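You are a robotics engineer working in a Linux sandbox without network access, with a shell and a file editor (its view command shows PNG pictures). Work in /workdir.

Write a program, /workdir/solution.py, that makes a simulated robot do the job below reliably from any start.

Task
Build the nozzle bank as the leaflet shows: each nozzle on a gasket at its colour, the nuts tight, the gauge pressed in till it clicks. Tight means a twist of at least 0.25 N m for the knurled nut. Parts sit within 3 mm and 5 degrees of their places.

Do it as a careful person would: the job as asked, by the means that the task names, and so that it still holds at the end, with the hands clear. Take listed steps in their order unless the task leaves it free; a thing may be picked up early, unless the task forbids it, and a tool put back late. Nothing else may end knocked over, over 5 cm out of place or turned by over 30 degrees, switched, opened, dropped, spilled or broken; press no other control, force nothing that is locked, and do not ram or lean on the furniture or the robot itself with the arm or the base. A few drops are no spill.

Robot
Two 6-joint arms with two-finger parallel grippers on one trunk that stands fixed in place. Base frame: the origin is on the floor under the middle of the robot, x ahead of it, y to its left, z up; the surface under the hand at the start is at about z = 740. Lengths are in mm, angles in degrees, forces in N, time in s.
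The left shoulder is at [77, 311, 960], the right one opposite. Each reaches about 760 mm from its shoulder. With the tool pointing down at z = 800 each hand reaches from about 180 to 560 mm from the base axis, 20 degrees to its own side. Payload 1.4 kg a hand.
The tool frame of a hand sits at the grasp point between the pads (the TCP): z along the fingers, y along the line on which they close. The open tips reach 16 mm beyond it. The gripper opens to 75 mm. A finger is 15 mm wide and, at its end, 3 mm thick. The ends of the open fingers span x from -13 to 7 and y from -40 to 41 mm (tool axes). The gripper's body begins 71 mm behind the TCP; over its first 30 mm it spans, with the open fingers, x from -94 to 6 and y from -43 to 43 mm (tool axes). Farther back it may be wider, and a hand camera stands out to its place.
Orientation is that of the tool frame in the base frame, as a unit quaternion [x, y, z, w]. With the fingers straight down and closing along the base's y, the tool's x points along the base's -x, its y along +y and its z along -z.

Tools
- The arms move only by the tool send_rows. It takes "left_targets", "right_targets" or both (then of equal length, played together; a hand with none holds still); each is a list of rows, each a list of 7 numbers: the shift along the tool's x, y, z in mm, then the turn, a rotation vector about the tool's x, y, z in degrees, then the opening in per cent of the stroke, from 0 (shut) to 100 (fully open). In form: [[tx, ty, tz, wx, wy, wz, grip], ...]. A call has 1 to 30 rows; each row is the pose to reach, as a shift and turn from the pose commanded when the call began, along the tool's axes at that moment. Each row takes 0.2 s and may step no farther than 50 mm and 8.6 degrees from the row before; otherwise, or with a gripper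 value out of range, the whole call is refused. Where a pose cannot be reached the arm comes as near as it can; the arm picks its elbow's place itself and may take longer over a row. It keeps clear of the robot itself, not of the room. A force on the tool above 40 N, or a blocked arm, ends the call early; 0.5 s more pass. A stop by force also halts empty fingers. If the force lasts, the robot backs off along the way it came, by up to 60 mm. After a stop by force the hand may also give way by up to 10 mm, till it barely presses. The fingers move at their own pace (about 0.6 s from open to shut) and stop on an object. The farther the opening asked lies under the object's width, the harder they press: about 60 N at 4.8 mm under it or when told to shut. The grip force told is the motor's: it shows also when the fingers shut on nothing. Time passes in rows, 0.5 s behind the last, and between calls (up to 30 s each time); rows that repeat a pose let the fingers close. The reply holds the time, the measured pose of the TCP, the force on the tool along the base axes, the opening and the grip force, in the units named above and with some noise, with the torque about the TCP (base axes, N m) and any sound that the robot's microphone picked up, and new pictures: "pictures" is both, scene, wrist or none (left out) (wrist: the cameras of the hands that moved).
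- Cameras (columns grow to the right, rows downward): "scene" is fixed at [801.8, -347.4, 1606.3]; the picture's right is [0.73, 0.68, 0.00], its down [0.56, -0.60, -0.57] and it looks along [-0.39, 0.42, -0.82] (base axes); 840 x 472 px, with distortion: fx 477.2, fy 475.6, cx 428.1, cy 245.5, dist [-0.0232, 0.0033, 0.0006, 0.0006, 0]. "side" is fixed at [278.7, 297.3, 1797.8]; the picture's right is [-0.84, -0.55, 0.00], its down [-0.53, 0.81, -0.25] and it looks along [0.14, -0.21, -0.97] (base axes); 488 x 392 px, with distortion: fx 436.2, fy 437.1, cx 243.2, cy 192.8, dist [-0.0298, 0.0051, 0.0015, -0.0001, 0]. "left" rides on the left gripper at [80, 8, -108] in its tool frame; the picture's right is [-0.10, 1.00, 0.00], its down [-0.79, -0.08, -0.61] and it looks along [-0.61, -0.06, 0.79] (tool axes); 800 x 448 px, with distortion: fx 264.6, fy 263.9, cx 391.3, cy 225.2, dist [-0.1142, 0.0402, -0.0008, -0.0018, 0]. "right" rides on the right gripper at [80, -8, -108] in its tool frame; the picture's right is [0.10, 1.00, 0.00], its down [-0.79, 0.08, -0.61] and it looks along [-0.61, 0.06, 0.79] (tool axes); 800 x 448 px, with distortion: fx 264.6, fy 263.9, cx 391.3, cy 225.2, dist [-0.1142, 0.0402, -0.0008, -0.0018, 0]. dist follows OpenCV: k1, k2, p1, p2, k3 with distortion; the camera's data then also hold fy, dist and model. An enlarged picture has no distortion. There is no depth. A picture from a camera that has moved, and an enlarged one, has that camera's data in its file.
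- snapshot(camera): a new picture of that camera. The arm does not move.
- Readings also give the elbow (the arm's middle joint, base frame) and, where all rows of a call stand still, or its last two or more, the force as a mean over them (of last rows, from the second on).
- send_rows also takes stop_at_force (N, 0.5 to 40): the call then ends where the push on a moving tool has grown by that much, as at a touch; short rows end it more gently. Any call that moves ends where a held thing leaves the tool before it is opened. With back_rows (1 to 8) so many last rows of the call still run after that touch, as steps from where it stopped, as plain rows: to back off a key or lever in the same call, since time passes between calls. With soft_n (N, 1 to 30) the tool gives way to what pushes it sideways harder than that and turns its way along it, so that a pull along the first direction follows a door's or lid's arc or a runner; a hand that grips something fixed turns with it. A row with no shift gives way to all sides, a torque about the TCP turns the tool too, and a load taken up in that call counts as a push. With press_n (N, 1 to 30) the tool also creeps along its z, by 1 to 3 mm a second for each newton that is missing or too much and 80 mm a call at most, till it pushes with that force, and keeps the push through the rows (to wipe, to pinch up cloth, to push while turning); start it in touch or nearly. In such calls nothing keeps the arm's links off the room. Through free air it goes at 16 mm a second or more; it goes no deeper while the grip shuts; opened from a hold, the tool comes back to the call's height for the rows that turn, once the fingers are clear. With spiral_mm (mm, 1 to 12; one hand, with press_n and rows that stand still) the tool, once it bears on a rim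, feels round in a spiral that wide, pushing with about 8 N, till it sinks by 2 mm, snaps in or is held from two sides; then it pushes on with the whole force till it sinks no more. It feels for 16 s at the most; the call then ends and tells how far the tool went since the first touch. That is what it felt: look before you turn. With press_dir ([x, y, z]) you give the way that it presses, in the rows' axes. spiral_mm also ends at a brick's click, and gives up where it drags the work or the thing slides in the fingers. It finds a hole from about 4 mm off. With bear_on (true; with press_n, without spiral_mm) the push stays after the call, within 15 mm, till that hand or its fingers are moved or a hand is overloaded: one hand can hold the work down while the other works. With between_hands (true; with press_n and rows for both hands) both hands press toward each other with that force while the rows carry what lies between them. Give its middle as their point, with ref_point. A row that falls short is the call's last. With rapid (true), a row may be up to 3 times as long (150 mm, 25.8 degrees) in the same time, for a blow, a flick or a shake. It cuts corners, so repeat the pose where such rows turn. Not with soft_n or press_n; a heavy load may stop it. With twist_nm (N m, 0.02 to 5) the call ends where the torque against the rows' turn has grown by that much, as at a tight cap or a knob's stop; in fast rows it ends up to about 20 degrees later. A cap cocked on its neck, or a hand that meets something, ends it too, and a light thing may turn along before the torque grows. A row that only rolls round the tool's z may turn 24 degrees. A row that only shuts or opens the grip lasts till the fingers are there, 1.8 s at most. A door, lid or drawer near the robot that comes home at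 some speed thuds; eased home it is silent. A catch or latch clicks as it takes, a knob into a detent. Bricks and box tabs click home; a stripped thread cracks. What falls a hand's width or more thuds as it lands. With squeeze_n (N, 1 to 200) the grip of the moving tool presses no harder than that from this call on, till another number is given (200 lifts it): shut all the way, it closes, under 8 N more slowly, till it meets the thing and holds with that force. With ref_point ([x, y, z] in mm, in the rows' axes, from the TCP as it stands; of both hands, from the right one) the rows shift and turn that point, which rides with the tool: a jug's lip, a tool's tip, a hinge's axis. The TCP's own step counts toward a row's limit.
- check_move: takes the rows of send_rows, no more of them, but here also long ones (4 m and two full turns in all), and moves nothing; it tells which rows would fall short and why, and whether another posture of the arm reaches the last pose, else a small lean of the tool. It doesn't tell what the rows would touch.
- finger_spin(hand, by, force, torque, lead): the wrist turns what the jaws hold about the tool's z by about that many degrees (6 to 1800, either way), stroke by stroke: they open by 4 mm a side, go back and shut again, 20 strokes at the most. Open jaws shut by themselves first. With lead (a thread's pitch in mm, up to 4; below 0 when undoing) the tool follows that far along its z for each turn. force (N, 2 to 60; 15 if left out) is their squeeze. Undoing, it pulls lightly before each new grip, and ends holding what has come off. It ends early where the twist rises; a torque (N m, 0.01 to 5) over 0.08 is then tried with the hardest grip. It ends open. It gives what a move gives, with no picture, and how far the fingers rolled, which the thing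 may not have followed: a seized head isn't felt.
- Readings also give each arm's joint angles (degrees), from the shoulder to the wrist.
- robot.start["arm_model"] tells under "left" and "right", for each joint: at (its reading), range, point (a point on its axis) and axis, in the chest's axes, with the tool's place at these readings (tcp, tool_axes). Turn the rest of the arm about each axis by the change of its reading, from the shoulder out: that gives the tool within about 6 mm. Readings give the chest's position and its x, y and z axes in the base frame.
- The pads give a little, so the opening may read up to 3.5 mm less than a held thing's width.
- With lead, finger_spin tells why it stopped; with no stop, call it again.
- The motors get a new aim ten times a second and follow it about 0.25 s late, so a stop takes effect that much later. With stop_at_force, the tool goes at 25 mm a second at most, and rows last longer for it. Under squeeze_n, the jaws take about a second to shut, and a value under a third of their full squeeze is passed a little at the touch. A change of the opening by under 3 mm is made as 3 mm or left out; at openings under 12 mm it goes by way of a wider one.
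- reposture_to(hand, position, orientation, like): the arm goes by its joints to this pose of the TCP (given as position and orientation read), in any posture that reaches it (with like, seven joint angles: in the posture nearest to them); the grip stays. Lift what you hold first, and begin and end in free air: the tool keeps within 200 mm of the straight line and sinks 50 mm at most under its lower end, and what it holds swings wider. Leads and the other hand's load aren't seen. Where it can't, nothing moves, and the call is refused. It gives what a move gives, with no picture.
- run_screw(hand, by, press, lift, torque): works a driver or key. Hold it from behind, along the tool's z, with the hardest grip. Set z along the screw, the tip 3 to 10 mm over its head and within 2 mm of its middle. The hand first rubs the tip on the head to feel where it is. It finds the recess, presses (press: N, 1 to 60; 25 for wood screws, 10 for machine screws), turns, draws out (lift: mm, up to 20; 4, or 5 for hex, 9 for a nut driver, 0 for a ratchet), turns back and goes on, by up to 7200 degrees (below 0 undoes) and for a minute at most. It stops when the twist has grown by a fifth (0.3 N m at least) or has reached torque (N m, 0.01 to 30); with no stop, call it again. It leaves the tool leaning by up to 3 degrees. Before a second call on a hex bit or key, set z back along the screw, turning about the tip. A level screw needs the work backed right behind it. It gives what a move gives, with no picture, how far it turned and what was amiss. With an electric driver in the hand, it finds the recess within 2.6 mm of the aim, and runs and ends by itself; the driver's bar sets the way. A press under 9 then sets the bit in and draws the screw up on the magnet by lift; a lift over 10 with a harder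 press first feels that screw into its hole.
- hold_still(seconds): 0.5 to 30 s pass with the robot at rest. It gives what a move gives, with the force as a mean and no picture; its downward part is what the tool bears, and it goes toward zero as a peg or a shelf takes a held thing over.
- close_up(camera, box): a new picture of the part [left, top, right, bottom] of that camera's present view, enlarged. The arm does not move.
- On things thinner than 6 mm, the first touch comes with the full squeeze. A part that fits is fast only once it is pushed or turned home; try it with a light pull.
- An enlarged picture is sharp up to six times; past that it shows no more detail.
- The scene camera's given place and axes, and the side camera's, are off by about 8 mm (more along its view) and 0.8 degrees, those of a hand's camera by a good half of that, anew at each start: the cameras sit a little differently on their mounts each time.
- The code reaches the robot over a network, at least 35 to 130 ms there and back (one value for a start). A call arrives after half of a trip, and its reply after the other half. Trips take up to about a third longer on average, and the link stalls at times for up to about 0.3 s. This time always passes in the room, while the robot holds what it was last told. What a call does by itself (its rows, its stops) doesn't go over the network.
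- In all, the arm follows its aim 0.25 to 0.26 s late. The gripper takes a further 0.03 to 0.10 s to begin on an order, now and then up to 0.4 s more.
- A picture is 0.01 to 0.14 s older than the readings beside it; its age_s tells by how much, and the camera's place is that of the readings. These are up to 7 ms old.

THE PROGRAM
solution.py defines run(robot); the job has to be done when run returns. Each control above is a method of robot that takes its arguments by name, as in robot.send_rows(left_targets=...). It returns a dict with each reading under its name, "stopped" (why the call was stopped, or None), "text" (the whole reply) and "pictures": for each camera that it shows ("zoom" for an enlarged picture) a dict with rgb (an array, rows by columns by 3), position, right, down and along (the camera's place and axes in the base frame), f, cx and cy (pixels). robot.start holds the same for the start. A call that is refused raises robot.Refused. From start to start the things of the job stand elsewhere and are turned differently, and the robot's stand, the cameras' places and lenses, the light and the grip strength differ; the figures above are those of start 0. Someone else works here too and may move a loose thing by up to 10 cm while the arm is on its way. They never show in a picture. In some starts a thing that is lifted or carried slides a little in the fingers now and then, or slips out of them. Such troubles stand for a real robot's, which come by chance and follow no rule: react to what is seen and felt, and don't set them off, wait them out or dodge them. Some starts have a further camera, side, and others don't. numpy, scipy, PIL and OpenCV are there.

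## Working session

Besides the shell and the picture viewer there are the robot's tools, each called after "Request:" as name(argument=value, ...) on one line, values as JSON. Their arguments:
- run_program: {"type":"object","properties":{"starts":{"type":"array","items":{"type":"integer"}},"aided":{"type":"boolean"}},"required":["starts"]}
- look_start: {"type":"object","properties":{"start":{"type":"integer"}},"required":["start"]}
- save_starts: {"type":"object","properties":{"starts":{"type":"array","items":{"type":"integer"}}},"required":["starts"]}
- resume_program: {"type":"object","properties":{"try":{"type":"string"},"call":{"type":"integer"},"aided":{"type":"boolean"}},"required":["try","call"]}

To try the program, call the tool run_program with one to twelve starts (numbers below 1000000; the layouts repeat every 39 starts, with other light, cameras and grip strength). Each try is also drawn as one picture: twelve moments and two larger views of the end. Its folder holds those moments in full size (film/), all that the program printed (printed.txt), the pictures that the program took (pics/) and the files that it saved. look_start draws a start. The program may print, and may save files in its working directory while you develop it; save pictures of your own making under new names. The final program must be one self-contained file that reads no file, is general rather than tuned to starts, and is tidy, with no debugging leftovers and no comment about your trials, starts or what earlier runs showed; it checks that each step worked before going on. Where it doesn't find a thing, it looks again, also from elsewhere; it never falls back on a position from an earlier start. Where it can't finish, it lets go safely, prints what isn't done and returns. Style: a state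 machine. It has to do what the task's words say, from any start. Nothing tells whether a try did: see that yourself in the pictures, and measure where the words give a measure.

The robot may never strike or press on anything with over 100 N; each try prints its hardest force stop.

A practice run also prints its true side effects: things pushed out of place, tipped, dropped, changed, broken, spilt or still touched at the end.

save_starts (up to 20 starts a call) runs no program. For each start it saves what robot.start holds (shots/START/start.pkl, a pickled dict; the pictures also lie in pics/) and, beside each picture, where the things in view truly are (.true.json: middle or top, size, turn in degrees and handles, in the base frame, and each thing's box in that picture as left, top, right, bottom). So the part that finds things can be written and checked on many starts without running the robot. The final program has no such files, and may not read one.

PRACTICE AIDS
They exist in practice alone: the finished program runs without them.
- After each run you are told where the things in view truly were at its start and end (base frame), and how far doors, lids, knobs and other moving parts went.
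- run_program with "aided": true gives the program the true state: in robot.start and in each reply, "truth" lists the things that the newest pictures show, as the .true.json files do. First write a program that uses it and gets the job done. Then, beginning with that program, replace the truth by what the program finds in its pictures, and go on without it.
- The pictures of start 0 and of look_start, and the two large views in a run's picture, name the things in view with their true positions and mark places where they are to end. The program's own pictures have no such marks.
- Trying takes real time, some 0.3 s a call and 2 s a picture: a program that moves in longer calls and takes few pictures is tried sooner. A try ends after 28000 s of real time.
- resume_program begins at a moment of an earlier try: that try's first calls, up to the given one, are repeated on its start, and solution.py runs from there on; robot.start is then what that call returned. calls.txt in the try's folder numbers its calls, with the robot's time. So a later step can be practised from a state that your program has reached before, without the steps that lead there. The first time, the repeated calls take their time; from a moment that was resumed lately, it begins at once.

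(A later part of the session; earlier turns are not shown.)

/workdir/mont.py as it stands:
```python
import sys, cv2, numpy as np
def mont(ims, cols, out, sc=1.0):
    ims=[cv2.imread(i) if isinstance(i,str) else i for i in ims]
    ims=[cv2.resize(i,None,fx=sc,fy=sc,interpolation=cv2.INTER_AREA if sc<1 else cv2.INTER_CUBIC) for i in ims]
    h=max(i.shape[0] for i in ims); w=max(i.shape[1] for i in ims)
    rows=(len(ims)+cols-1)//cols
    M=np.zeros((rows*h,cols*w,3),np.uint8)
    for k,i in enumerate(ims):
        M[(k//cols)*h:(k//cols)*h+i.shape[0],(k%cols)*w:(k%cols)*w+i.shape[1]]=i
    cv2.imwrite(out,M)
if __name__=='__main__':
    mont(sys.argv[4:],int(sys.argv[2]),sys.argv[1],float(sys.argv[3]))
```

View /workdir/v/a.png

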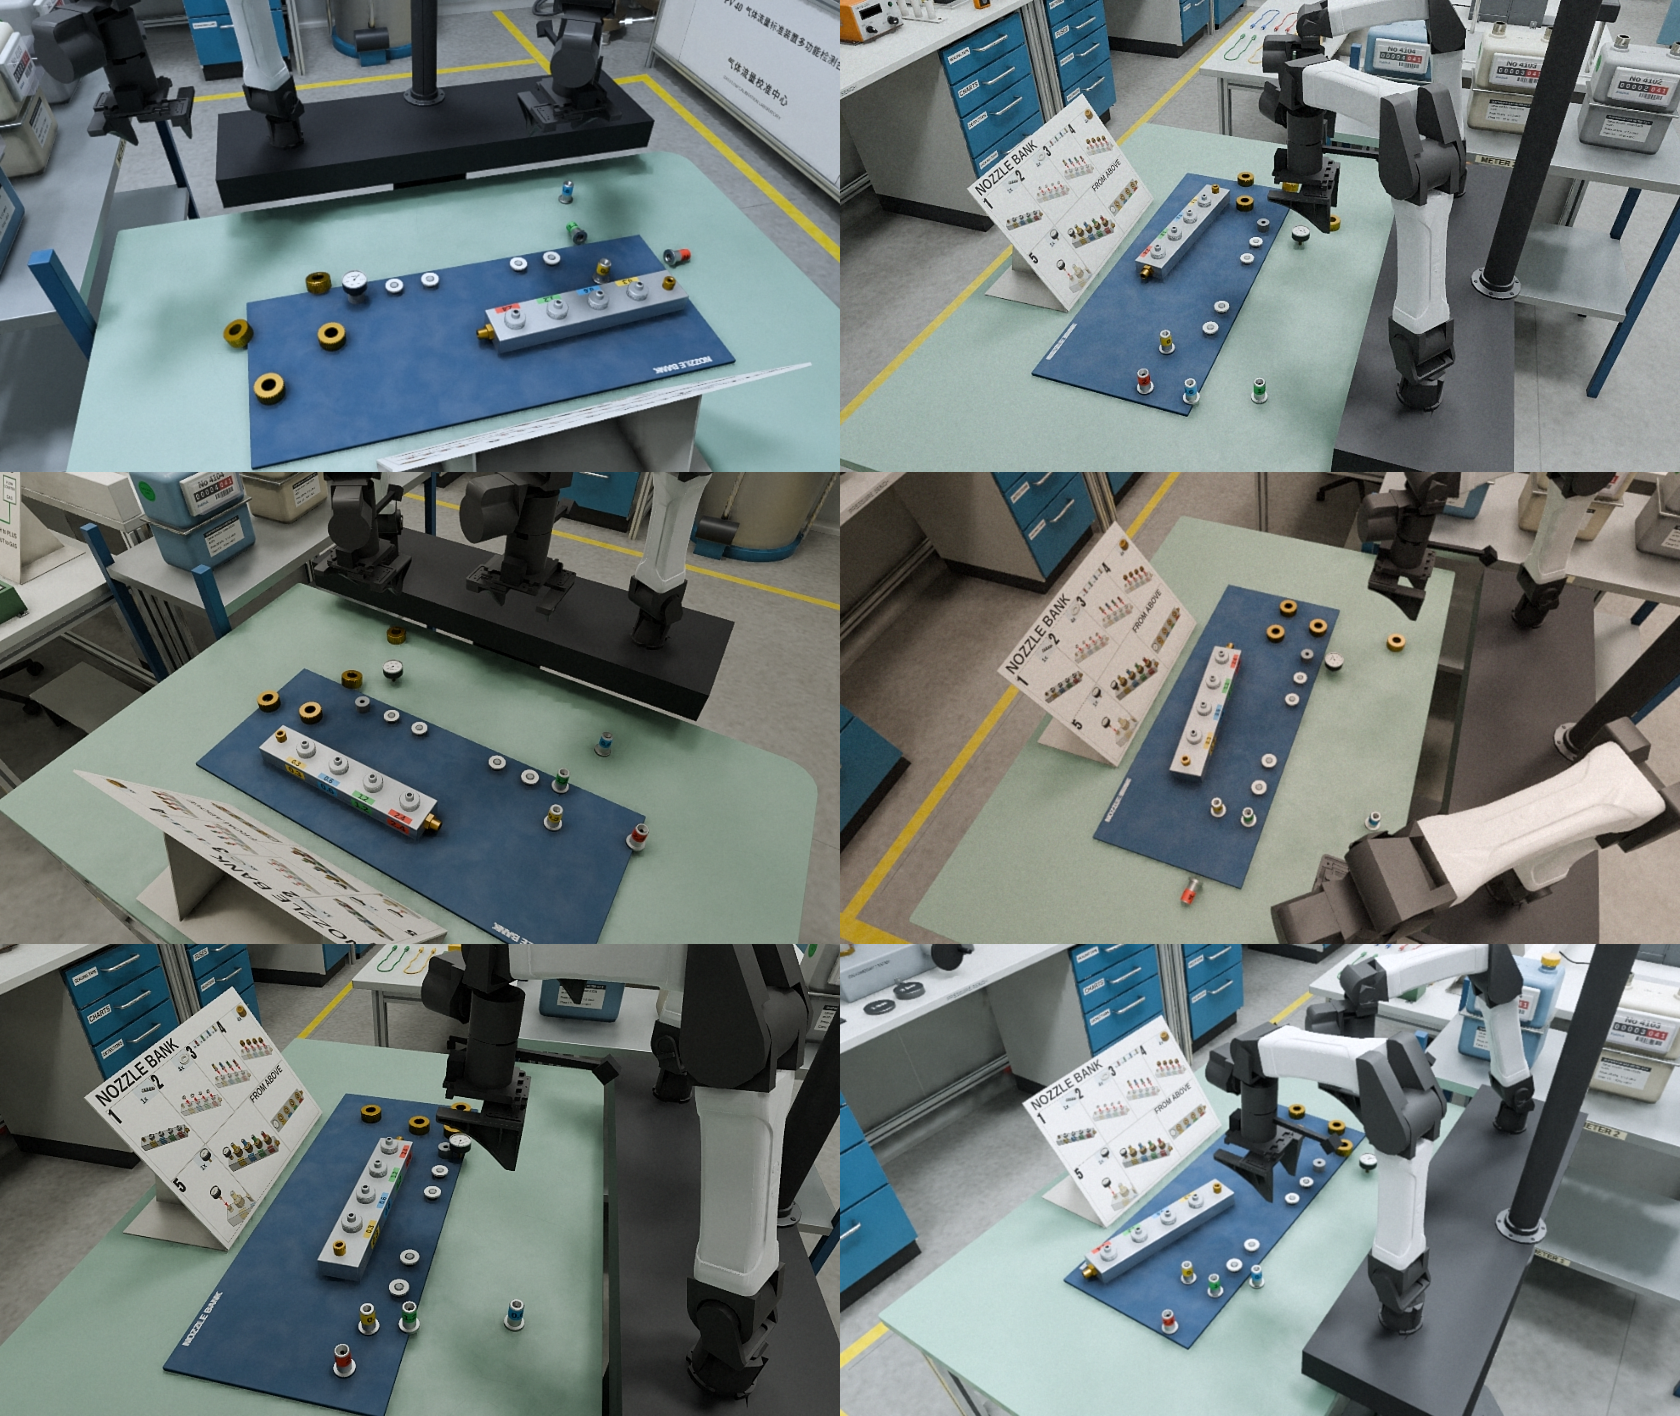

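```bash
cd /workdir; cat > solution.py <<'E'
def run(robot):
    for box in ([80,40,330,310],[85,60,215,200],[180,45,325,180],[105,170,250,305],[190,130,325,260],[300,180,440,350],[310,260,430,345],[340,350,440,405],[400,150,490,265]):
        r=robot.close_up(camera='scene',box=box)
        print({k:(v if k!='rgb' else v.shape) for k,v in r['pictures']['zoom'].items()})
    print(r['text'])
    print([k for k in r])
    print(dir(robot))
    print(robot.start.get('truth'))
E
python3 - <<'E'
import json,pickle,glob
for s in range(29):
    T={}
    for c in ('scene','side','left','right'):
        for x in json.load(open(f'/workdir/shots/{s}/pics/000_{c}.true.json'))['things']: T[(x['name'],tuple(x['centre']))]=x
    t=list(T.values())
    f=lambda n:' '.join('(%d,%d,%d%s)'%(*x['centre'],(' T%d y%d'%(x['tilt'],x['yaw'])) if x['tilt']>2 else '') for x in t if n in x['name'])
    print(s,'block',f('block'),[x['yaw'] for x in t if 'block' in x['name']],'board',f('board'),[x['yaw'] for x in t if 'board' in x['name']],'gauge',f('gauge'))
    print('     noz',f(' nozzle'),' nut',f('nut'))
E
```

```text
0 block (567,34,778) [-104.0] board (568,55,754) [-90.0] gauge (353,-153,759)
     noz (507,263,769) (351,421,761) (291,188,761) (513,393,769)  nut (414,-191,758 T23 y2) (423,-276,758) (522,-197,758) (597,-271,758)
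1 block (534,116,778) [-88.0] board (518,-45,754) [-90.0] gauge (403,-225,773)
     noz (460,190,769) (229,227,761) (337,198,752 T97 y-90) (442,350,752 T97 y29)  nut (359,-283,756 T18 y-104) (440,-417,756 T16 y-147) (484,-275,758) (558,-373,758)
2 block (613,-89,778) [84.0] board (568,5,754) [-90.0] gauge (359,-154,759)
     noz (510,240,769) (424,332,769) (316,289,761) (508,336,769)  nut (308,-244,750) (439,-361,757 T20 y-96) (522,-247,758) (555,-353,758)
3 block (568,-30,778) [90.0] board (518,55,754) [-90.0] gauge (299,-124,759)
     noz (460,290,769) (264,308,761) (386,273,769) (427,414,769)  nut (352,-190,755 T14 y-166) (181,-196,750) (472,-197,758) (489,-289,758)
4 block (661,78,778) [-84.0] board (618,55,754) [-90.0] gauge (438,-118,759)
     noz (560,290,769) (272,220,761) (498,290,769) (551,448,752 T97 y17)  nut (502,-217,758) (315,-237,750) (593,-168,758) (589,-257,758)
5 block (546,11,778) [-90.0] board (571,20,754) [-90.0] gauge (430,-160,767)
     noz (475,257,769) (282,197,761) (422,241,769) (486,326,769)  nut (455,-233,758) (456,-305,758) (527,-232,758) (636,-251,758)
6 block (577,280,778) [74.0] board (518,105,754) [-90.0] gauge (308,-130,759)
     noz (460,340,769) (347,276,761) (398,340,769) (420,448,769)  nut (385,-161,758) (435,-223,758) (509,-157,758) (552,-234,758)
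7 block (544,-21,778) [-90.0] board (569,-13,754) [-90.0] gauge (349,-159,759)
     noz (510,222,769) (267,234,761) (368,251,761) (473,295,769)  nut (452,-243,758) (335,-303,750) (544,-263,758) (524,-337,758)
8 block (601,157,778) [87.0] board (568,55,754) [-90.0] gauge (416,-117,759 T20 y92)
     noz (478,302,769) (378,362,761) (363,207,761) (510,360,769)  nut (450,-197,758) (317,-148,750) (557,-210,758) (536,-314,756 T17 y73)
9 block (593,46,778) [-90.0] board (618,55,754) [-90.0] gauge (405,-129,759)
     noz (520,276,769) (372,369,761) (366,225,761) (546,402,769)  nut (454,-206,755 T14 y45) (484,-276,758) (578,-227,758) (648,-252,758)
10 block (572,49,778) [87.0] board (522,70,754) [-89.0] gauge (317,-143,759)
     noz (449,284,769) (245,330,761) (343,337,752 T97 y-79) (464,359,769)  nut (287,-224,750) (292,-308,750) (523,-180,758) (514,-257,758)
11 block (669,107,778) [-81.0] board  [] gauge (503,-75,773)
     noz (561,305,769) (488,457,769) (328,283,761) (560,410,769)  nut (315,-31,750) (387,-227,750) (605,-130,758) (594,-223,758)
12 block (584,78,778) [-106.0] board (518,5,754) [-90.0] gauge (380,-178,767)
     noz (462,211,769) (343,306,752 T97 y-99) (247,252,761) (459,357,769)  nut (400,-247,758) (223,-199,750) (476,-282,758) (475,-345,758)
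13 block (493,96,778) [-90.0] board (518,105,754) [-90.0] gauge (303,-114,759)
     noz (442,362,769) (214,402,761) (374,341,769) (422,499,752 T97 y0)  nut (400,-147,758) (211,-131,750) (519,-132,758) (472,-219,758)
14 block (630,220,778) [104.0] board (568,55,754) [-90.0] gauge (480,-110,767)
     noz (510,290,769) (305,325,761) (420,287,769) (511,400,769)  nut (411,-184,757 T19 y-85) (446,-315,756 T17 y-71) (522,-178,758) (595,-212,758)
15 block (634,116,778) [-80.0] board (574,4,754) [-89.0] gauge (354,-160,759)
     noz (514,239,769) (470,408,752 T97 y1) (381,205,752 T97 y93) (513,309,769)  nut (332,-235,750) (459,-321,758) (531,-248,758) (583,-310,758)
16 block (510,22,778) [-96.0] board (518,55,754) [-90.0] gauge (354,-132,759)
     noz (460,290,769) (292,224,761) (331,318,752 T97 y-51) (416,394,769)  nut (400,-197,758) (359,-272,756 T17 y-91) (472,-197,758) (537,-231,758)
17 block (651,3,778) [-88.0] board  [] gauge (524,-188,767)
     noz (563,286,769) (446,346,752 T97 y113) (375,204,761) (549,346,769)  nut (459,-210,757 T19 y-176) (490,-297,758) (631,-231,758) (625,-314,758 T23 y-106)
18 block (593,147,778) [-90.0] board (618,155,754) [-90.0] gauge (503,-25,773)
     noz (549,365,769) (397,490,761) (369,261,761) (527,487,769)  nut (374,-28,750) (402,-119,750) (601,-82,758) (566,-210,757 T22 y-50)
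19 block (529,109,778) [-89.0] board  [] gauge (403,-125,773)
     noz (460,290,769) (257,242,761) (400,267,769) (460,360,769)  nut (400,-197,758) (400,-269,758) (579,-204,758) (465,-238,758)
20 block (687,23,778) [88.0] board  [] gauge (443,-117,759)
     noz (559,251,769) (433,339,752 T97 y81) (379,230,761) (564,362,769)  nut (475,-205,758) (517,-311,756 T18 y-36) (624,-186,758) (658,-284,758)
21 block (493,47,778) [-90.0] board (518,55,754) [-90.0] gauge (341,-128,759)
     noz (460,290,769) (390,394,769) (329,270,761) (460,360,769)  nut (415,-209,758) (357,-307,755 T13 y15) (517,-193,758) (523,-290,758)
22 block (608,55,778) [-99.0] board (568,5,754) [-90.0] gauge (385,-133,759)
     noz (510,240,769) (300,272,761) (460,251,769) (497,353,769)  nut (252,-128,750) (412,-302,757 T20 y155) (569,-243,758) (572,-325,758)
23 block (622,165,778) [72.0] board  [] gauge (503,-25,773)
     noz (529,415,769) (370,490,761) (309,230,761) (539,473,769)  nut (461,-92,757 T19 y-174) (357,-139,750) (587,-71,758) (572,-169,758)
24 block (534,186,778) [87.0] board (518,55,754) [-90.0] gauge (361,-124,759)
     noz (446,250,769) (276,257,761) (398,290,769) (457,393,769)  nut (421,-241,758) (373,-313,755 T14 y-162) (502,-176,758) (544,-311,757 T21 y41)
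25 block (587,226,778) [99.0] board (518,55,754) [-90.0] gauge (335,-164,759)
     noz (429,286,769) (374,388,769) (293,195,761) (460,360,769)  nut (400,-197,758) (357,-308,755 T13 y-120) (494,-183,758) (507,-258,758)
26 block (589,41,778) [-89.0] board  [] gauge (481,-148,767)
     noz (539,310,769) (409,410,761) (475,299,769) (560,446,752 T97 y-103)  nut (501,-204,758) (490,-276,758) (684,-199,758) (583,-305,758)
27 block (562,-5,778) [60.0] board (518,3,754) [-90.0] gauge (360,-175,759)
     noz (461,238,769) (312,205,761) (330,238,752 T97 y86) (436,290,769)  nut (398,-248,758) (383,-364,756 T19 y-149) (543,-251,758) (546,-317,758)
28 block (593,46,778) [-90.0] board  [] gauge (503,-125,773)
     noz (560,290,769) (482,445,752 T97 y158) (343,220,761) (523,334,769)  nut (484,-189,758) (535,-275,758) (644,-185,758) (629,-303,758)
```

Request:
run_program(starts=[5], aided=true)

```text
start 5: the program ran to its end; ended at 1 s after 9 calls; force stops 0; side effects: none; picture: runs/003_start5/film.png
truly, at the start (base frame, mm): manifold block middle [546.0, 11.0, 778.0], turned -90.0 degrees; white gasket middle [452.0, 187.0, 759.0], turned -90.0 degrees; yellow nozzle middle [475.0, 257.0, 769.0], turned -111.0 degrees; white gasket middle [453.0, 125.0, 759.0], turned -90.0 degrees; blue nozzle middle [282.0, 197.0, 761.0], turned 27.0 degrees; white gasket middle [454.0, -34.0, 759.0], turned -90.0 degrees; green nozzle middle [422.0, 241.0, 769.0], turned 25.0 degrees; white gasket middle [454.0, -96.0, 759.0], turned -90.0 degrees; red nozzle middle [486.0, 326.0, 769.0], turned 98.0 degrees; knurled nut middle [455.0, -233.0, 758.0], turned -90.0 degrees; knurled nut middle [456.0, -305.0, 758.0], turned -90.0 degrees; knurled nut middle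 [527.0, -232.0, 758.0], turned -90.0 degrees; knurled nut middle [636.0, -251.0, 758.0], turned -2.0 degrees; vacuum gauge middle [430.0, -160.0, 767.0], turned -138.0 degrees; gas meter middle [240.0, -785.0, 940.0], turned 180.0 degrees; nozzle bank board middle [571.0, 20.0, 754.0], turned -90.0 degrees
truly, at the end (base frame, mm): manifold block middle [546.0, 11.0, 778.0], turned -90.0 degrees; white gasket middle [452.0, 187.0, 759.0], turned -90.0 degrees; yellow nozzle middle [475.0, 257.0, 769.0], turned -111.0 degrees; white gasket middle [453.0, 125.0, 759.0], turned -90.0 degrees; blue nozzle middle [282.0, 197.0, 761.0], turned 27.0 degrees; white gasket middle [454.0, -34.0, 759.0], turned -90.0 degrees; green nozzle middle [422.0, 241.0, 769.0], turned 25.0 degrees; white gasket middle [454.0, -96.0, 759.0], turned -90.0 degrees; red nozzle middle [486.0, 326.0, 769.0], turned 98.0 degrees; knurled nut middle [455.0, -233.0, 758.0], turned -90.0 degrees; knurled nut middle [456.0, -305.0, 758.0], turned -90.0 degrees; knurled nut middle [527.0, -232.0, 758.0], turned -90.0 degrees; knurled nut middle [636.0, -251.0, 758.0], turned -2.0 degrees; vacuum gauge middle [430.0, -160.0, 767.0], turned -138.0 degrees; gas meter middle [240.0, -785.0, 940.0], turned 180.0 degrees; nozzle bank board middle [571.0, 20.0, 754.0], turned -90.0 degrees
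'__le__', '__lt__', '__module__', '__ne__', '__new__', '__reduce__', '__reduce_ex__', '__repr__', '__setattr__', '__sizeof__', '__static_attributes__', '__str__', '__subclasshook__', '__weakref__', '_answer', '_n', 'start']
[{'name': 'manifold block', 'centre': [546.0, 11.0, 778.0], 'size': [347.0, 64.0, 60.0], 'yaw': -90.0, 'tilt': 0, 'foot_top_z': [748.0, 808.0]}, {'name': 'white gasket', 'centre': [452.0, 187.0, 759.0], 'size': [29.0, 29.0, 4.0], 'yaw': -90.0, 'tilt': 0, 'foot_top_z': [757.0, 761.0]}, {'name': 'yellow nozzle', 'centre': [475.0, 257.0, 769.0], 'size': [29.0, 29.0, 42.0], 'yaw': -111.0, 'tilt': 0, 'foot_top_z': [748.0, 790.0]}, {'name': 'white gasket', 'centre': [453.0, 125.0, 759.0], 'size': [29.0, 29.0, 4.0], 'yaw': -90.0, 'tilt': 0, 'foot_top_z': [757.0, 761.0]}, {'name': 'blue nozzle', 'centre': [282.0, 197.0, 761.0], 'size': [29.0, 29.0, 42.0], 'yaw': 27.0, 'tilt': 0, 'foot_top_z': [740.0, 782.0]}, {'name': 'white gasket', 'centre': [454.0, -34.0, 759.0], 'size': [29.0, 29.0, 4.0], 'yaw': -90.0, 'tilt': 0, 'foot_top_z': [757.0, 761.0]}, {'name': 'green nozzle', 'centre': [422.0, 241.0, 769.0], 'size': [29.0, 29.0, 42.0], 'yaw': 25.0, 'tilt': 1, 'foot_top_z': [747.0, 790.0]}, {'name': 'white gasket', 'centre': [454.0, -96.0, 759.0], 'size': [29.0, 29.0, 4.0], 'yaw': -90.0, 'tilt': 0, 'foot_top_z': [757.0, 761.0]}, {'name': 'red nozzle', 'centre': [486.0, 326.0, 769.0], 'size': [29.0, 29.0, 42.0], 'yaw': 98.0, 'tilt': 0, 'foot_top_z': [748.0, 790.0]}, {'name': 'knurled nut', 'centre': [455.0, -233.0, 758.0], 'size': [41.0, 41.0, 21.0], 'yaw': -90.0, 'tilt': 0, 'foot_top_z': [748.0, 769.0]}, {'name': 'knurled nut', 'centre': [456.0, -305.0, 758.0], 'size': [41.0, 41.0, 21.0], 'yaw': -90.0, 'tilt': 0, 'foot_top_z': [748.0, 769.0]}, {'name': 'knurled nut',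 'centre': [527.0, -232.0, 758.0], 'size': [41.0, 41.0, 21.0], 'yaw': -90.0, 'tilt': 0, 'foot_top_z': [748.0, 769.0]}, {'name': 'knurled nut', 'centre': [636.0, -251.0, 758.0], 'size': [41.0, 41.0, 21.0], 'yaw': -2.0, 'tilt': 0, 'foot_top_z': [748.0, 769.0]}, {'name': 'vacuum gauge', 'centre': [430.0, -160.0, 767.0], 'size': [41.0, 41.0, 38.0], 'yaw': -138.0, 'tilt': 0, 'foot_top_z': [748.0, 786.0]}, {'name': 'gas meter', 'centre': [240.0, -785.0, 940.0], 'size': [214.0, 186.0, 280.0], 'yaw': 180.0, 'tilt': 0, 'foot_top_z': [800.0, 1080.0]}, {'name': 'nozzle bank board', 'centre': [571.0, 20.0, 754.0], 'size': [720.0, 300.0, 28.0], 'yaw': -90.0, 'tilt': 0, 'foot_top_z': [740.0, 768.0]}]
```

```bash
cd /workdir; ls runs/003_start5 runs/003_start5/pics; cat runs/003_start5/printed.txt | cut -c1-400 | head -40; cat runs/003_start5/calls.txt
```

```text
runs/003_start5:
calls.txt
film
film.png
pics
printed.txt
solution.py

runs/003_start5/pics:
000_left.json
000_left.png
000_right.json
000_right.png
000_scene.json
000_scene.png
000_side.json
000_side.png
001_zoom.json
001_zoom.png
002_zoom.json
002_zoom.png
003_zoom.json
003_zoom.png
004_zoom.json
004_zoom.png
005_zoom.json
005_zoom.png
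006_zoom.json
006_zoom.png
007_zoom.json
007_zoom.png
008_zoom.json
008_zoom.png
009_zoom.json
009_zoom.png
{'position': array([ 283.9,  688.9, 1390.5]), 'right': array([-0.9714, -0.2375,  0.    ]), 'down': array([-0.15  ,  0.6135, -0.7753]), 'along': array([ 0.1841, -0.7531, -0.6316]), 'f': 988.3, 'cx': 772.8, 'cy': 361.5, 'age_s': 0.049, 'rgb': (475, 840, 3)}
{'position': array([ 283.9,  688.9, 1390.5]), 'right': array([-0.9714, -0.2375,  0.    ]), 'down': array([-0.15  ,  0.6135, -0.7753]), 'along': array([ 0.1841, -0.7531, -0.6316]), 'f': 1899.2, 'cx': 1353.3, 'cy': 626.9, 'age_s': 0.019, 'rgb': (475, 840, 3)}
{'position': array([ 283.9,  688.9, 1390.5]), 'right': array([-0.9714, -0.2375,  0.    ]), 'down': array([-0.15  ,  0.6135, -0.7753]), 'along': array([ 0.1841, -0.7531, -0.6316]), 'f': 1977.2, 'cx': 1031.9, 'cy': 702.5, 'age_s': 0.036, 'rgb': (475, 840, 3)}
{'position': array([ 283.9,  688.9, 1390.5]), 'right': array([-0.9714, -0.2375,  0.    ]), 'down': array([-0.15  ,  0.6135, -0.7753]), 'along': array([ 0.1841, -0.7531, -0.6316]), 'f': 1983.4, 'cx': 1296.4, 'cy': 265.7, 'age_s': 0.029, 'rgb': (475, 840, 3)}
{'position': array([ 283.9,  688.9, 1390.5]), 'right': array([-0.9714, -0.2375,  0.    ]), 'down': array([-0.15  ,  0.6135, -0.7753]), 'along': array([ 0.1841, -0.7531, -0.6316]), 'f': 2064.5, 'cx': 1039.6, 'cy': 421.7, 'age_s': 0.023, 'rgb': (475, 840, 3)}
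{'position': array([ 283.9,  688.9, 1390.5]), 'right': array([-0.9714, -0.2375,  0.    ]), 'down': array([-0.15  ,  0.6135, -0.7753]), 'along': array([ 0.1841, -0.7531, -0.6316]), 'f': 1584.9, 'cx': 581.6, 'cy': 182.7, 'age_s': 0.04, 'rgb': (475, 840, 3)}
{'position': array([ 283.9,  688.9, 1390.5]), 'right': array([-0.9714, -0.2375,  0.    ]), 'down': array([-0.15  ,  0.6135, -0.7753]), 'along': array([ 0.1841, -0.7531, -0.6316]), 'f': 3173.0, 'cx': 743.6, 'cy': -81.1, 'age_s': 0.033, 'rgb': (475, 840, 3)}
{'position': array([ 283.9,  688.9, 1390.5]), 'right': array([-0.9714, -0.2375,  0.    ]), 'down': array([-0.15  ,  0.6135, -0.7753]), 'along': array([ 0.1841, -0.7531, -0.6316]), 'f': 4781.9, 'cx': 740.0, 'cy': -873.7, 'age_s': 0.017, 'rgb': (475, 840, 3)}
{'position': array([ 283.9,  688.9, 1390.5]), 'right': array([-0.9714, -0.2375,  0.    ]), 'down': array([-0.15  ,  0.6135, -0.7753]), 'along': array([ 0.1841, -0.7531, -0.6316]), 'f': 2344.6, 'cx': 350.4, 'cy': 393.9, 'age_s': 0.02, 'rgb': (475, 840, 3)}
4.11 times; it has an f, cx and cy of its own
['stopped', 'text', '4.11 times; it has an f, cx and cy of its own', 'truth', 'pictures']
['Refused', '__class__', '__delattr__', '__dict__', '__dir__', '__doc__', '__eq__', '__firstlineno__', '__format__', '__ge__', '__getattr__', '__getattribute__', '__getstate__', '__gt__', '__hash__', '__init__', '__init_subclass__', '__le__', '__lt__', '__module__', '__ne__', '__new__', '__reduce__', '__reduce_ex__', '__repr__', '__setattr__', '__sizeof__', '__static_attributes__', '__str__', '__s
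[{'name': 'manifold block', 'centre': [546.0, 11.0, 778.0], 'size': [347.0, 64.0, 60.0], 'yaw': -90.0, 'tilt': 0, 'foot_top_z': [748.0, 808.0]}, {'name': 'white gasket', 'centre': [452.0, 187.0, 759.0], 'size': [29.0, 29.0, 4.0], 'yaw': -90.0, 'tilt': 0, 'foot_top_z': [757.0, 761.0]}, {'name': 'yellow nozzle', 'centre': [475.0, 257.0, 769.0], 'size': [29.0, 29.0, 42.0], 'yaw': -111.0, 'tilt': 0, '
1 0.1 s close_up
2 0.1 s close_up
3 0.2 s close_up
4 0.3 s close_up
5 0.3 s close_up
6 0.4 s close_up
7 0.4 s close_up
8 0.5 s close_up
9 0.6 s close_up
```

```bash
cd /workdir; python3 mont.py v/a.png 2 1 runs/003_start5/pics/00{1,2,3,4,5,6,7,8}_zoom.png
```

```text
(no output)
```

View /workdir/v/a.png

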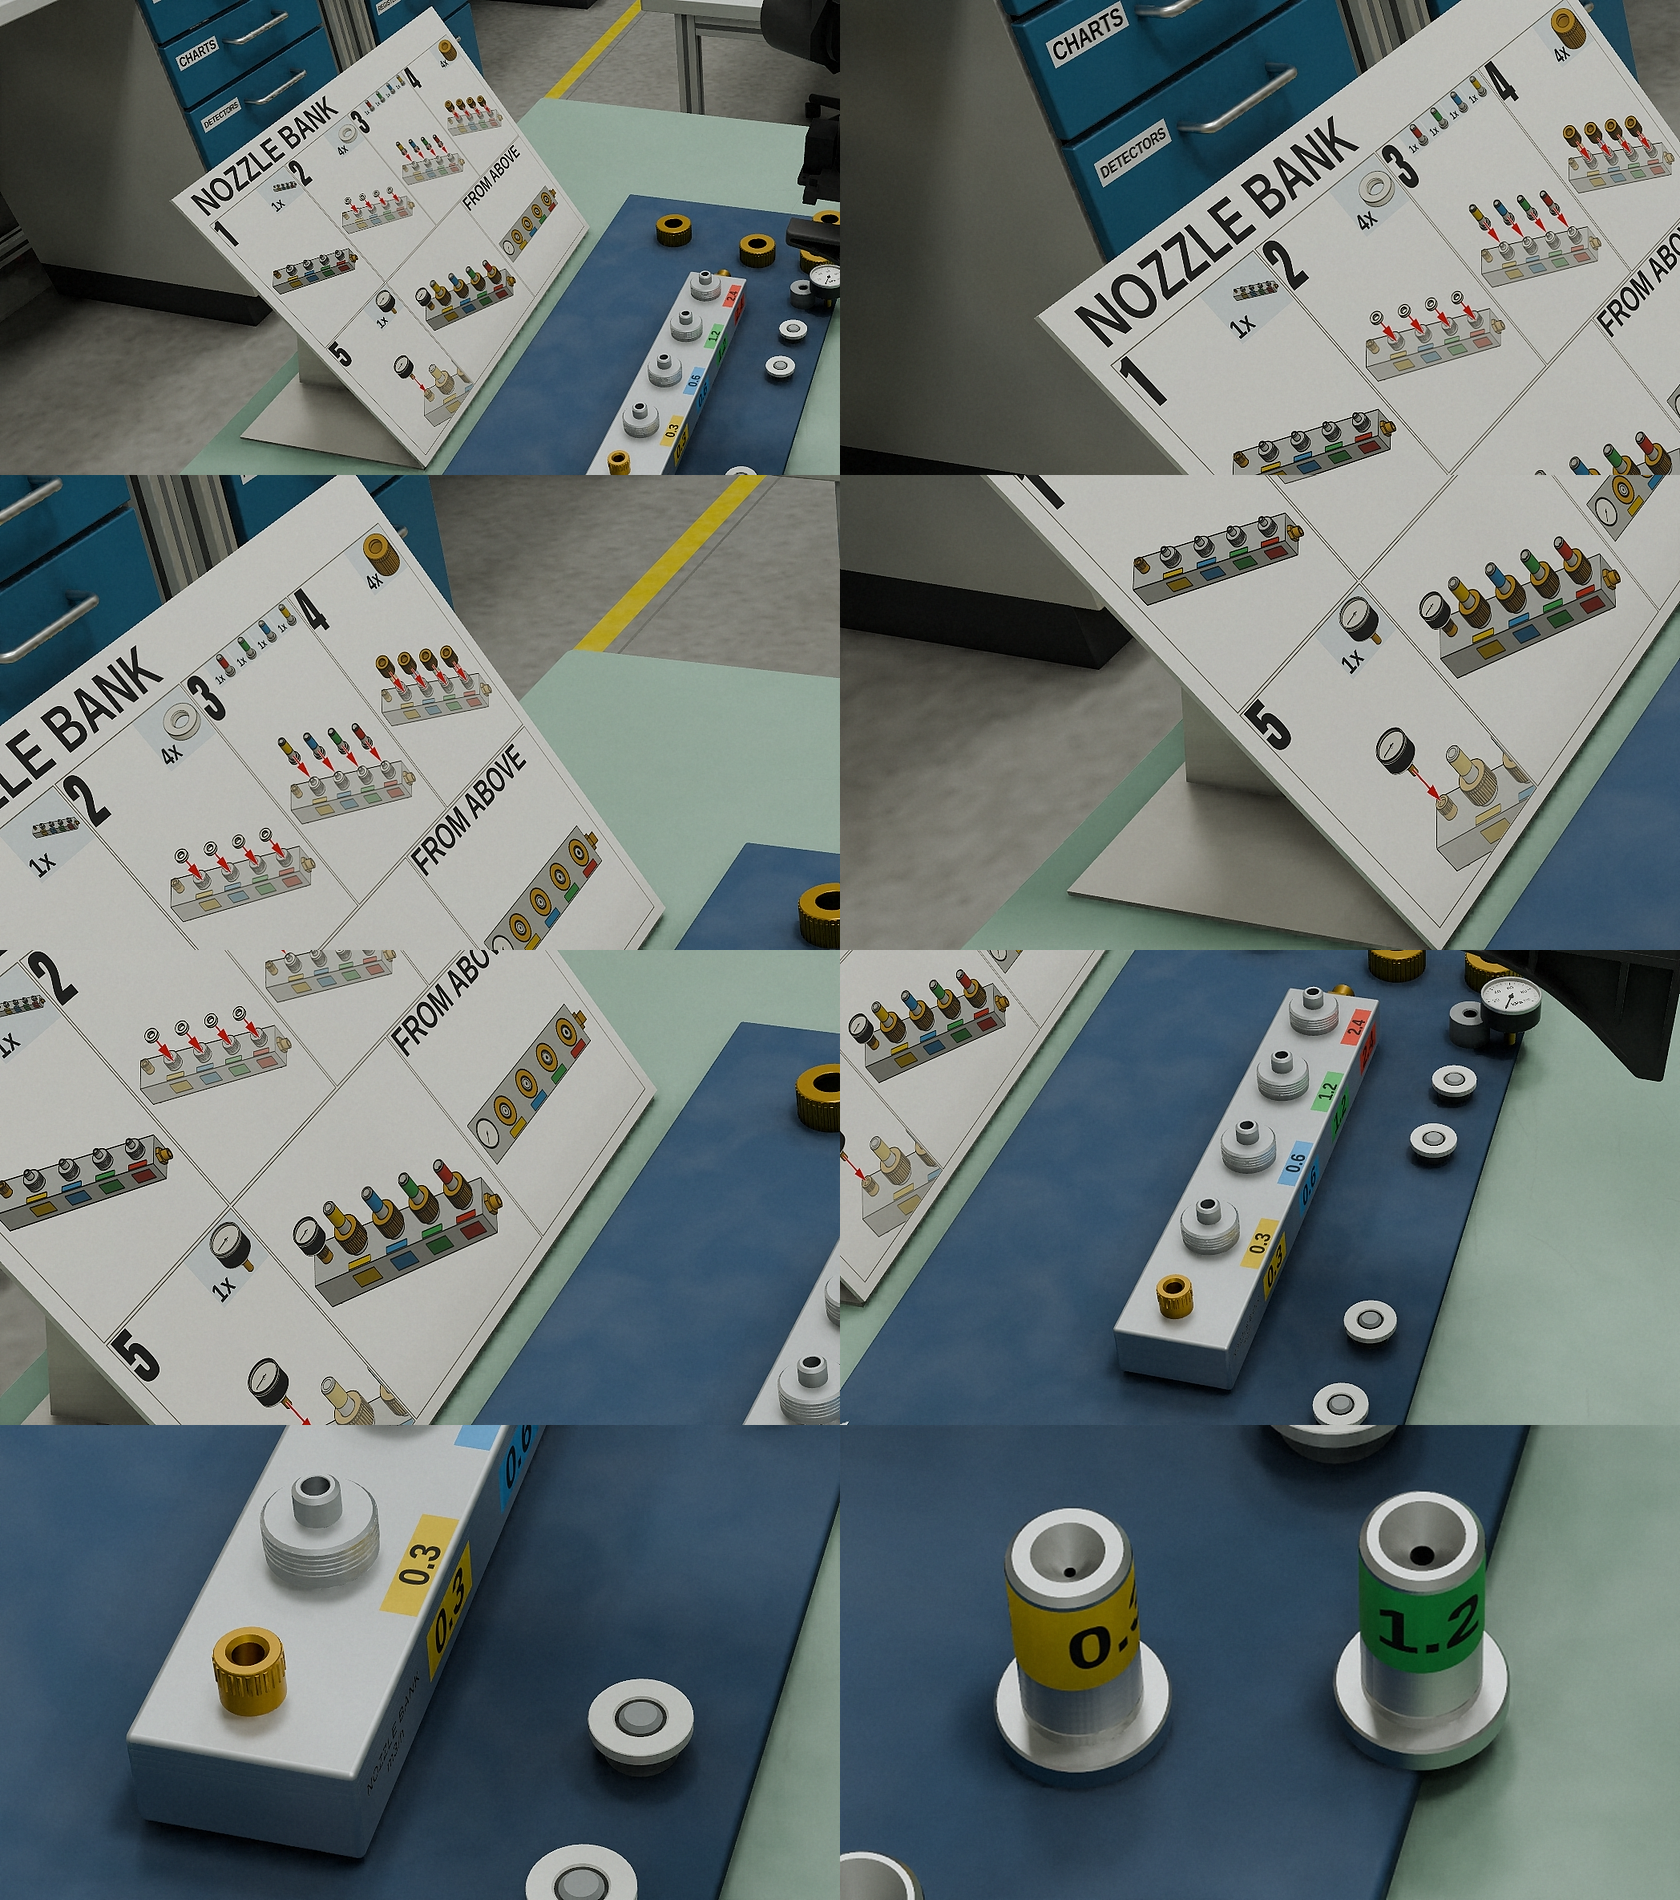

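View /workdir/runs/003_start5/film.png

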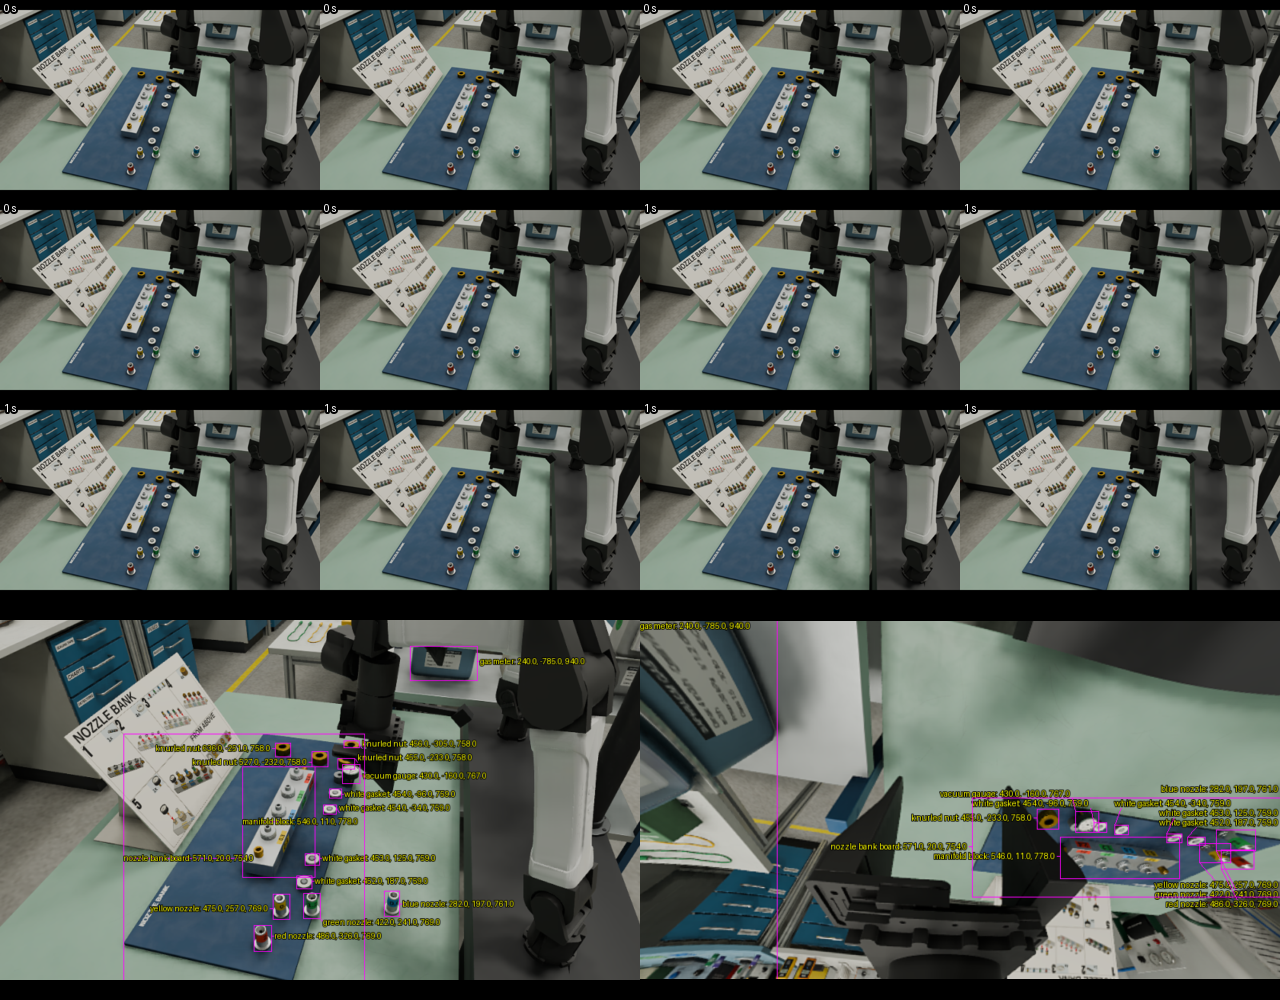

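```bash
cd /workdir; cat > kin.py <<'E'
import numpy as np, pickle
from scipy.spatial.transform import Rotation as Rot
def rv(v): return Rot.from_rotvec(np.radians(v)).as_matrix()
class Kin:
    def __init__(s,m,chest):
        k=[0,1,3,4,5,6]
        s.q0=np.array(m['at'])[k]; s.rng=np.array(m['range'])[k]
        s.pt=np.array(m['point'])[k]+chest; s.ax=np.array(m['axis'])[k]; s.ax/=np.linalg.norm(s.ax,axis=1)[:,None]
        s.p0=np.array(m['tcp'])+chest; s.R0=Rot.from_matrix(np.array(m['tool_axes']).T).as_matrix()
    def fk(s,q,jac=False):
        R=np.eye(3);t=np.zeros(3);A=[];P=[]
        for i in range(6):
            A.append(R@s.ax[i]);P.append(R@s.pt[i]+t)
            r=rv(s.ax[i]*(q[i]-s.q0[i]))
            t=R@(s.pt[i]-r@s.pt[i])+t;R=R@r
        p=R@s.p0+t
        if not jac: return p,R@s.R0
        J=np.array([np.r_[np.cross(a,p-c),a] for a,c in zip(A,P)]).T
        return p,R@s.R0,J,P
    def ik(s,p,R,q):
        q=np.array(q,float)
        W=np.r_[1,1,1,200,200,200]
        for it in range(60):
            pp,RR,J,_=s.fk(q,True)
            e=np.r_[p-pp,Rot.from_matrix(R@RR.T).as_rotvec()]*W
            if np.linalg.norm(e)<0.05: break
            J=J*W[:,None]
            d=np.degrees(np.linalg.solve(J.T@J+100*np.eye(6),J.T@e))
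            d*=min(1,20/np.abs(d).max())
            q=np.clip(q+d,s.rng[:,0],s.rng[:,1])
        return q,np.linalg.norm(e)
def tool(yaw,tilt=0):
    return rv([0,0,yaw])@rv([0,-tilt,0])@np.diag([-1.,1,-1])
if __name__=='__main__':
    st=pickle.load(open('shots/0/start.pkl','rb'))
    K=Kin(st['arm_model']['left'],np.array(st['chest position']))
    np.set_printoptions(precision=1,suppress=True,linewidth=200)
    p,R,J,P=K.fk([0,0,90,90,90,0],True); print(p,R,np.array(P))
    p,R,J,P=K.fk([0,0,90,0,90,0],True); print(p,R,np.array(P))
    print(tool(0,30))
    for z in (760,800,830,870,920):
      for tilt in (0,10,20,30,45,60,90):
        out=[]
        for yaw in ((0,45,90,110) if tilt==0 else (0,)):
            ok=[]
            q=[0,20,90,70-tilt,90,yaw]
            for r in list(range(350,800,5)):
                q,e=K.ik(np.array([60+r,300,z]),tool(yaw,tilt),q)
                if e<0.5: ok.append(r); qq=q
            q=[0,20,90,70-tilt,90,yaw]
            for r in list(range(350,50,-5)):
                q,e=K.ik(np.array([60+r,300,z]),tool(yaw,tilt),q)
                if e<0.5: ok.append(r)
            out.append((yaw,min(ok),max(ok)) if ok else None)
        print(z,tilt,out,qq)
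E
python3 kin.py
```

```text
[ 281.   299.9 1043.7] [[-1.  0. -0.]
 [ 0.  1. -0.]
 [ 0. -0. -1.]] [[  60.   299.9  919.1]
 [  80.   299.9  960. ]
 [  80.   299.9 1224. ]
 [ 325.   299.8 1284. ]
 [ 364.5  299.9 1210. ]
 [ 325.   299.9 1174.7]]
[ 565.3  299.9 1240. ] [[-0. -0.  1.]
 [ 0.  1.  0.]
 [-1.  0. -0.]] [[  60.   299.9  919.1]
 [  80.   299.9  960. ]
 [  80.   299.9 1224. ]
 [ 325.   299.8 1284. ]
 [ 399.   299.9 1323.5]
 [ 434.3  299.9 1284. ]]
[[-0.9  0.   0.5]
 [ 0.   1.   0. ]
 [-0.5  0.  -0.9]]
760 0 [(0, 55, 490), (45, 60, 500), (90, 85, 530), (110, 100, 545)] [ -4.5  79.2  26.6  74.2  90.  105.5]
760 10 [(0, 95, 530)] [-0.  79.3 25.6 65.1 90.  -0. ]
760 20 [(0, 135, 575)] [-0.  82.9 18.9 58.1 90.  -0. ]
760 30 [(0, 185, 615)] [-0.  81.2 24.9 43.9 90.  -0. ]
760 45 [(0, 245, 675)] [-0.  88.8 16.  30.2 90.  -0. ]
760 60 [(0, 315, 720)] [-0.  91.8 19.6  8.6 90.  -0. ]
760 90 [(0, 580, 750)] [ -0.  102.3  24.6 -37.   90.    0. ]
800 0 [(0, 55, 485), (45, 55, 495), (90, 55, 525), (110, 55, 540)] [ -4.5  74.5  27.1  78.4  90.  105.5]
800 10 [(0, 55, 525)] [-0.  74.8 25.5 69.7 90.  -0. ]
800 20 [(0, 90, 570)] [-0.  77.9 20.  62.1 90.  -0. ]
800 30 [(0, 150, 610)] [-0.  75.6 27.1 47.3 90.  -0. ]
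800 45 [(0, 235, 670)] [-0.  79.  26.9 29.1 90.  -0. ]
800 60 [(0, 295, 720)] [-0.  84.9 24.7 10.4 90.  -0. ]
800 90 [(0, 560, 760)] [ -0.   96.8  26.7 -33.4  90.    0. ]
830 0 [(0, 55, 480), (45, 55, 490), (90, 55, 520), (110, 55, 535)] [ -4.6  71.7  25.7  82.5  90.  105.4]
830 10 [(0, 55, 520)] [-0.  72.5 23.4 74.1 90.  -0. ]
830 20 [(0, 55, 565)] [-0.  76.4 16.1 67.4 90.  -0. ]
830 30 [(0, 75, 605)] [-0.  72.3 27.  50.7 90.  -0. ]
830 45 [(0, 205, 670)] [-0.  80.6 16.9 37.5 90.  -0. ]
830 60 [(0, 290, 720)] [-0.  82.4 22.8 14.7 90.  -0. ]
830 90 [(0, 545, 765)] [ -0.   92.5  28.5 -31.   90.    0. ]
870 0 [(0, 55, 465), (45, 55, 475), (90, 55, 510), (110, 55, 525)] [ -4.7  67.7  24.6  87.7  90.  105.4]
870 10 [(0, 55, 510)] [-0.  69.  21.1 79.9 90.  -0. ]
870 20 [(0, 55, 555)] [-0.  73.  13.7 73.2 90.  -0. ]
870 30 [(0, 55, 595)] [-0.  67.4 27.6 55.  90.  -0. ]
870 45 [(0, 130, 660)] [-0.  71.6 25.9 37.5 90.  -0. ]
870 60 [(0, 260, 715)] [-0.  76.5 25.7 17.8 90.  -0. ]
870 90 [(0, 505, 770)] [ -0.   87.8  28.8 -26.6  90.    0. ]
920 0 [(0, 55, 440), (45, 55, 450), (90, 55, 480), (110, 55, 495)] [ -4.9  53.9  39.6  86.4  90.  105.1]
920 10 [(0, 55, 490)] [-0.  61.2 24.7 84.1 90.  -0. ]
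920 20 [(0, 55, 535)] [-0.  63.  22.1 74.9 90.  -0. ]
920 30 [(0, 55, 580)] [-0.  63.5 23.6 62.9 90.  -0. ]
920 45 [(0, 100, 650)] [-0.  71.9 13.7 49.3 90.  -0. ]
920 60 [(0, 170, 705)] [-0.  70.1 27.1 22.7 90.  -0. ]
920 90 [(0, 425, 775)] [ -0.   85.2  22.6 -17.8  90.    0. ]
```

```bash
cd /workdir; cat > dev0.py <<'E'
import numpy as np, pickle, cv2, time
from scipy.spatial.transform import Rotation as Rot
np.set_printoptions(precision=1,suppress=True,linewidth=200)
def rv(v): return Rot.from_rotvec(np.radians(v)).as_matrix()
def lg(R): return np.degrees(Rot.from_matrix(R).as_rotvec())
def tool(yaw,tilt=0): return rv([0,0,yaw])@rv([0,-tilt,0])@np.diag([-1.,1,-1])
LOG=[]
def rec(tag,r,**k):
    d={a:b for a,b in r.items() if a!='pictures'}
    d['pictures']={c:{a:(cv2.imencode('.png',b[...,::-1])[1] if a=='rgb' else b) for a,b in p.items()} for c,p in r.get('pictures',{}).items()}
    d['tag']=tag; d.update(k); LOG.append(d)
def save(): pickle.dump(LOG,open('log.pkl','wb'))
class A:
    def __init__(s,robot,h):
        s.r=robot;s.h=h;s.upd(robot.start);s.cp,s.cR=s.p.copy(),s.R.copy();s.g=100
        s.base=np.array([60,300 if h=='left' else -300,0])
    def upd(s,r):
        h=s.h;s.p=np.array(r[h+'_position']);s.R=Rot.from_quat(r[h+'_orientation']).as_matrix();s.q=np.array(r[h+'_joint angles']);s.F=np.array(r[h+'_force']);s.M=np.array(r[h+'_moment']);s.w=r[h+'_grip_width']
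    def az(s,p): return np.degrees(np.arctan2(p[1]-s.base[1],p[0]-s.base[0]))
    def cmd(s,p,R,g=None,step=30,ast=6,hold=0,tag='',**k):
        if g is not None: s.g=g
        d=s.cR.T@(np.array(p)-s.cp);w=lg(s.cR.T@R)
        n=int(max(1,np.ceil(np.linalg.norm(d)/step),np.ceil(np.linalg.norm(w)/ast)))
        if n+hold>30:
            s.cmd(s.cp+s.cR@d/2,s.cR@rv(w/2),g,step,ast,**k)
            return s.cmd(p,R,g,step,ast,hold,tag,**k)
        rows=[[*(d*f),*(w*f),s.g] for f in list(np.arange(1,n+1)/n)+[1]*hold]
        r=s.r.send_rows(**{s.h+'_targets':[[float(x) for x in y] for y in rows]},**k)
        s.cp,s.cR=np.array(p,float),R;s.upd(r)
        rec(tag,r,hand=s.h,cp=s.cp,cR=s.cR)
        print(tag,s.h,'t',r['time_s'],'cmd',s.cp,'err',s.p-s.cp,'rot',lg(s.R@s.cR.T),'F',s.F,'M',np.round(s.M*100),'w',s.w,'q',s.q,r['stopped'])
        return r
E
cat dev0.py > solution.py; cat >> solution.py <<'E'
def zoom_at(robot,cam,pic,P,half,tag):
    d=np.array(P)-pic['position'];z=d@pic['along'];u=pic['cx']+pic['f']*(d@pic['right'])/z;v=pic['cy']+pic['f']*(d@pic['down'])/z
    r=robot.close_up(camera=cam,box=[int(u-half*1.78),int(v-half),int(u+half*1.78),int(v+half)]);rec(tag,r)
def run(robot):
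    try:
        rec('start',robot.start)
        T={}
        for t in robot.start['truth']: T.setdefault(t['name'],[]).append(np.array(t['centre']))
        L,R=A(robot,'left'),A(robot,'right')
        r=L.cmd(L.cp,L.cR,tag='zero');print(r['text'])
        L.cmd([300,350,950],tool(0))
        p=T['blue nozzle'][0]
        for dz,tilt in ((100,0),(50,0),(50,-20),(50,20)):
            r=L.cmd(p+[0,0,dz],tool(L.az(p),tilt),pictures='wrist',tag='noz')
            zoom_at(robot,'left',r['pictures']['left'],p,70,'nozz')
        for d in ([1,0,0],[1,0,0],[1,0,0],[2,0,0],[2,0,0],[-1,0,0],[-1,0,0],[-1,0,0],[-2,0,0],[-2,0,0],[-2,0,0],[0,1,0],[0,1,0],[0,2,0],[0,2,0],[0,-2,0],[0,-2,0],[0,-2,0],[0,-2,0],[0,0,2],[0,0,2],[0,0,2],[0,0,-2],[0,0,-2],[0,0,-2],[0,0,-2]):
            L.cmd(L.cp+d,L.cR,tag='small')
        L.cmd(L.cp+[0,0,60],L.cR)
        p=T['white gasket'][0]
        for dz,tilt in ((100,0),(40,0)):
            r=L.cmd(p+[0,0,dz],tool(L.az(p),tilt),pictures='wrist',tag='gas')
            zoom_at(robot,'left',r['pictures']['left'],p,70,'gasz')
        L.cmd(L.cp+[0,0,80],L.cR)
        p=np.array([546,110,808.])
        for dz,tilt in ((80,20),(35,20)):
            r=L.cmd(p+[0,0,dz],tool(L.az(p),tilt),pictures='both',tag='blk')
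            zoom_at(robot,'left',r['pictures']['left'],p,70,'blkz')
        L.cmd(L.cp+[0,0,60],L.cR)
        L.cmd([300,300,920],tool(0))
        for p in (T['knurled nut'][1],T['vacuum gauge'][0]):
          R.cmd(p+[0,0,130],tool(R.az(p)))
          for dz,tilt in ((100,0),(45,0),(60,25)):
            r=R.cmd(p+[0,0,dz],tool(R.az(p),tilt),pictures='wrist',tag='nut')
            zoom_at(robot,'right',r['pictures']['right'],p,70,'nutz')
          R.cmd(p+[0,0,130],tool(R.az(p)))
        R.cmd([300,-300,900],tool(0))
        for g in (100,50,0):
            r=R.cmd(R.cp,R.cR,g=g,hold=5,pictures='both',tag='fing')
        for c in ('scene','side'):
            zoom_at(robot,c,robot.start['pictures'][c],R.p+[-40,0,60],70,'hand')
    finally: save()
E
```

```text
(no output)
```

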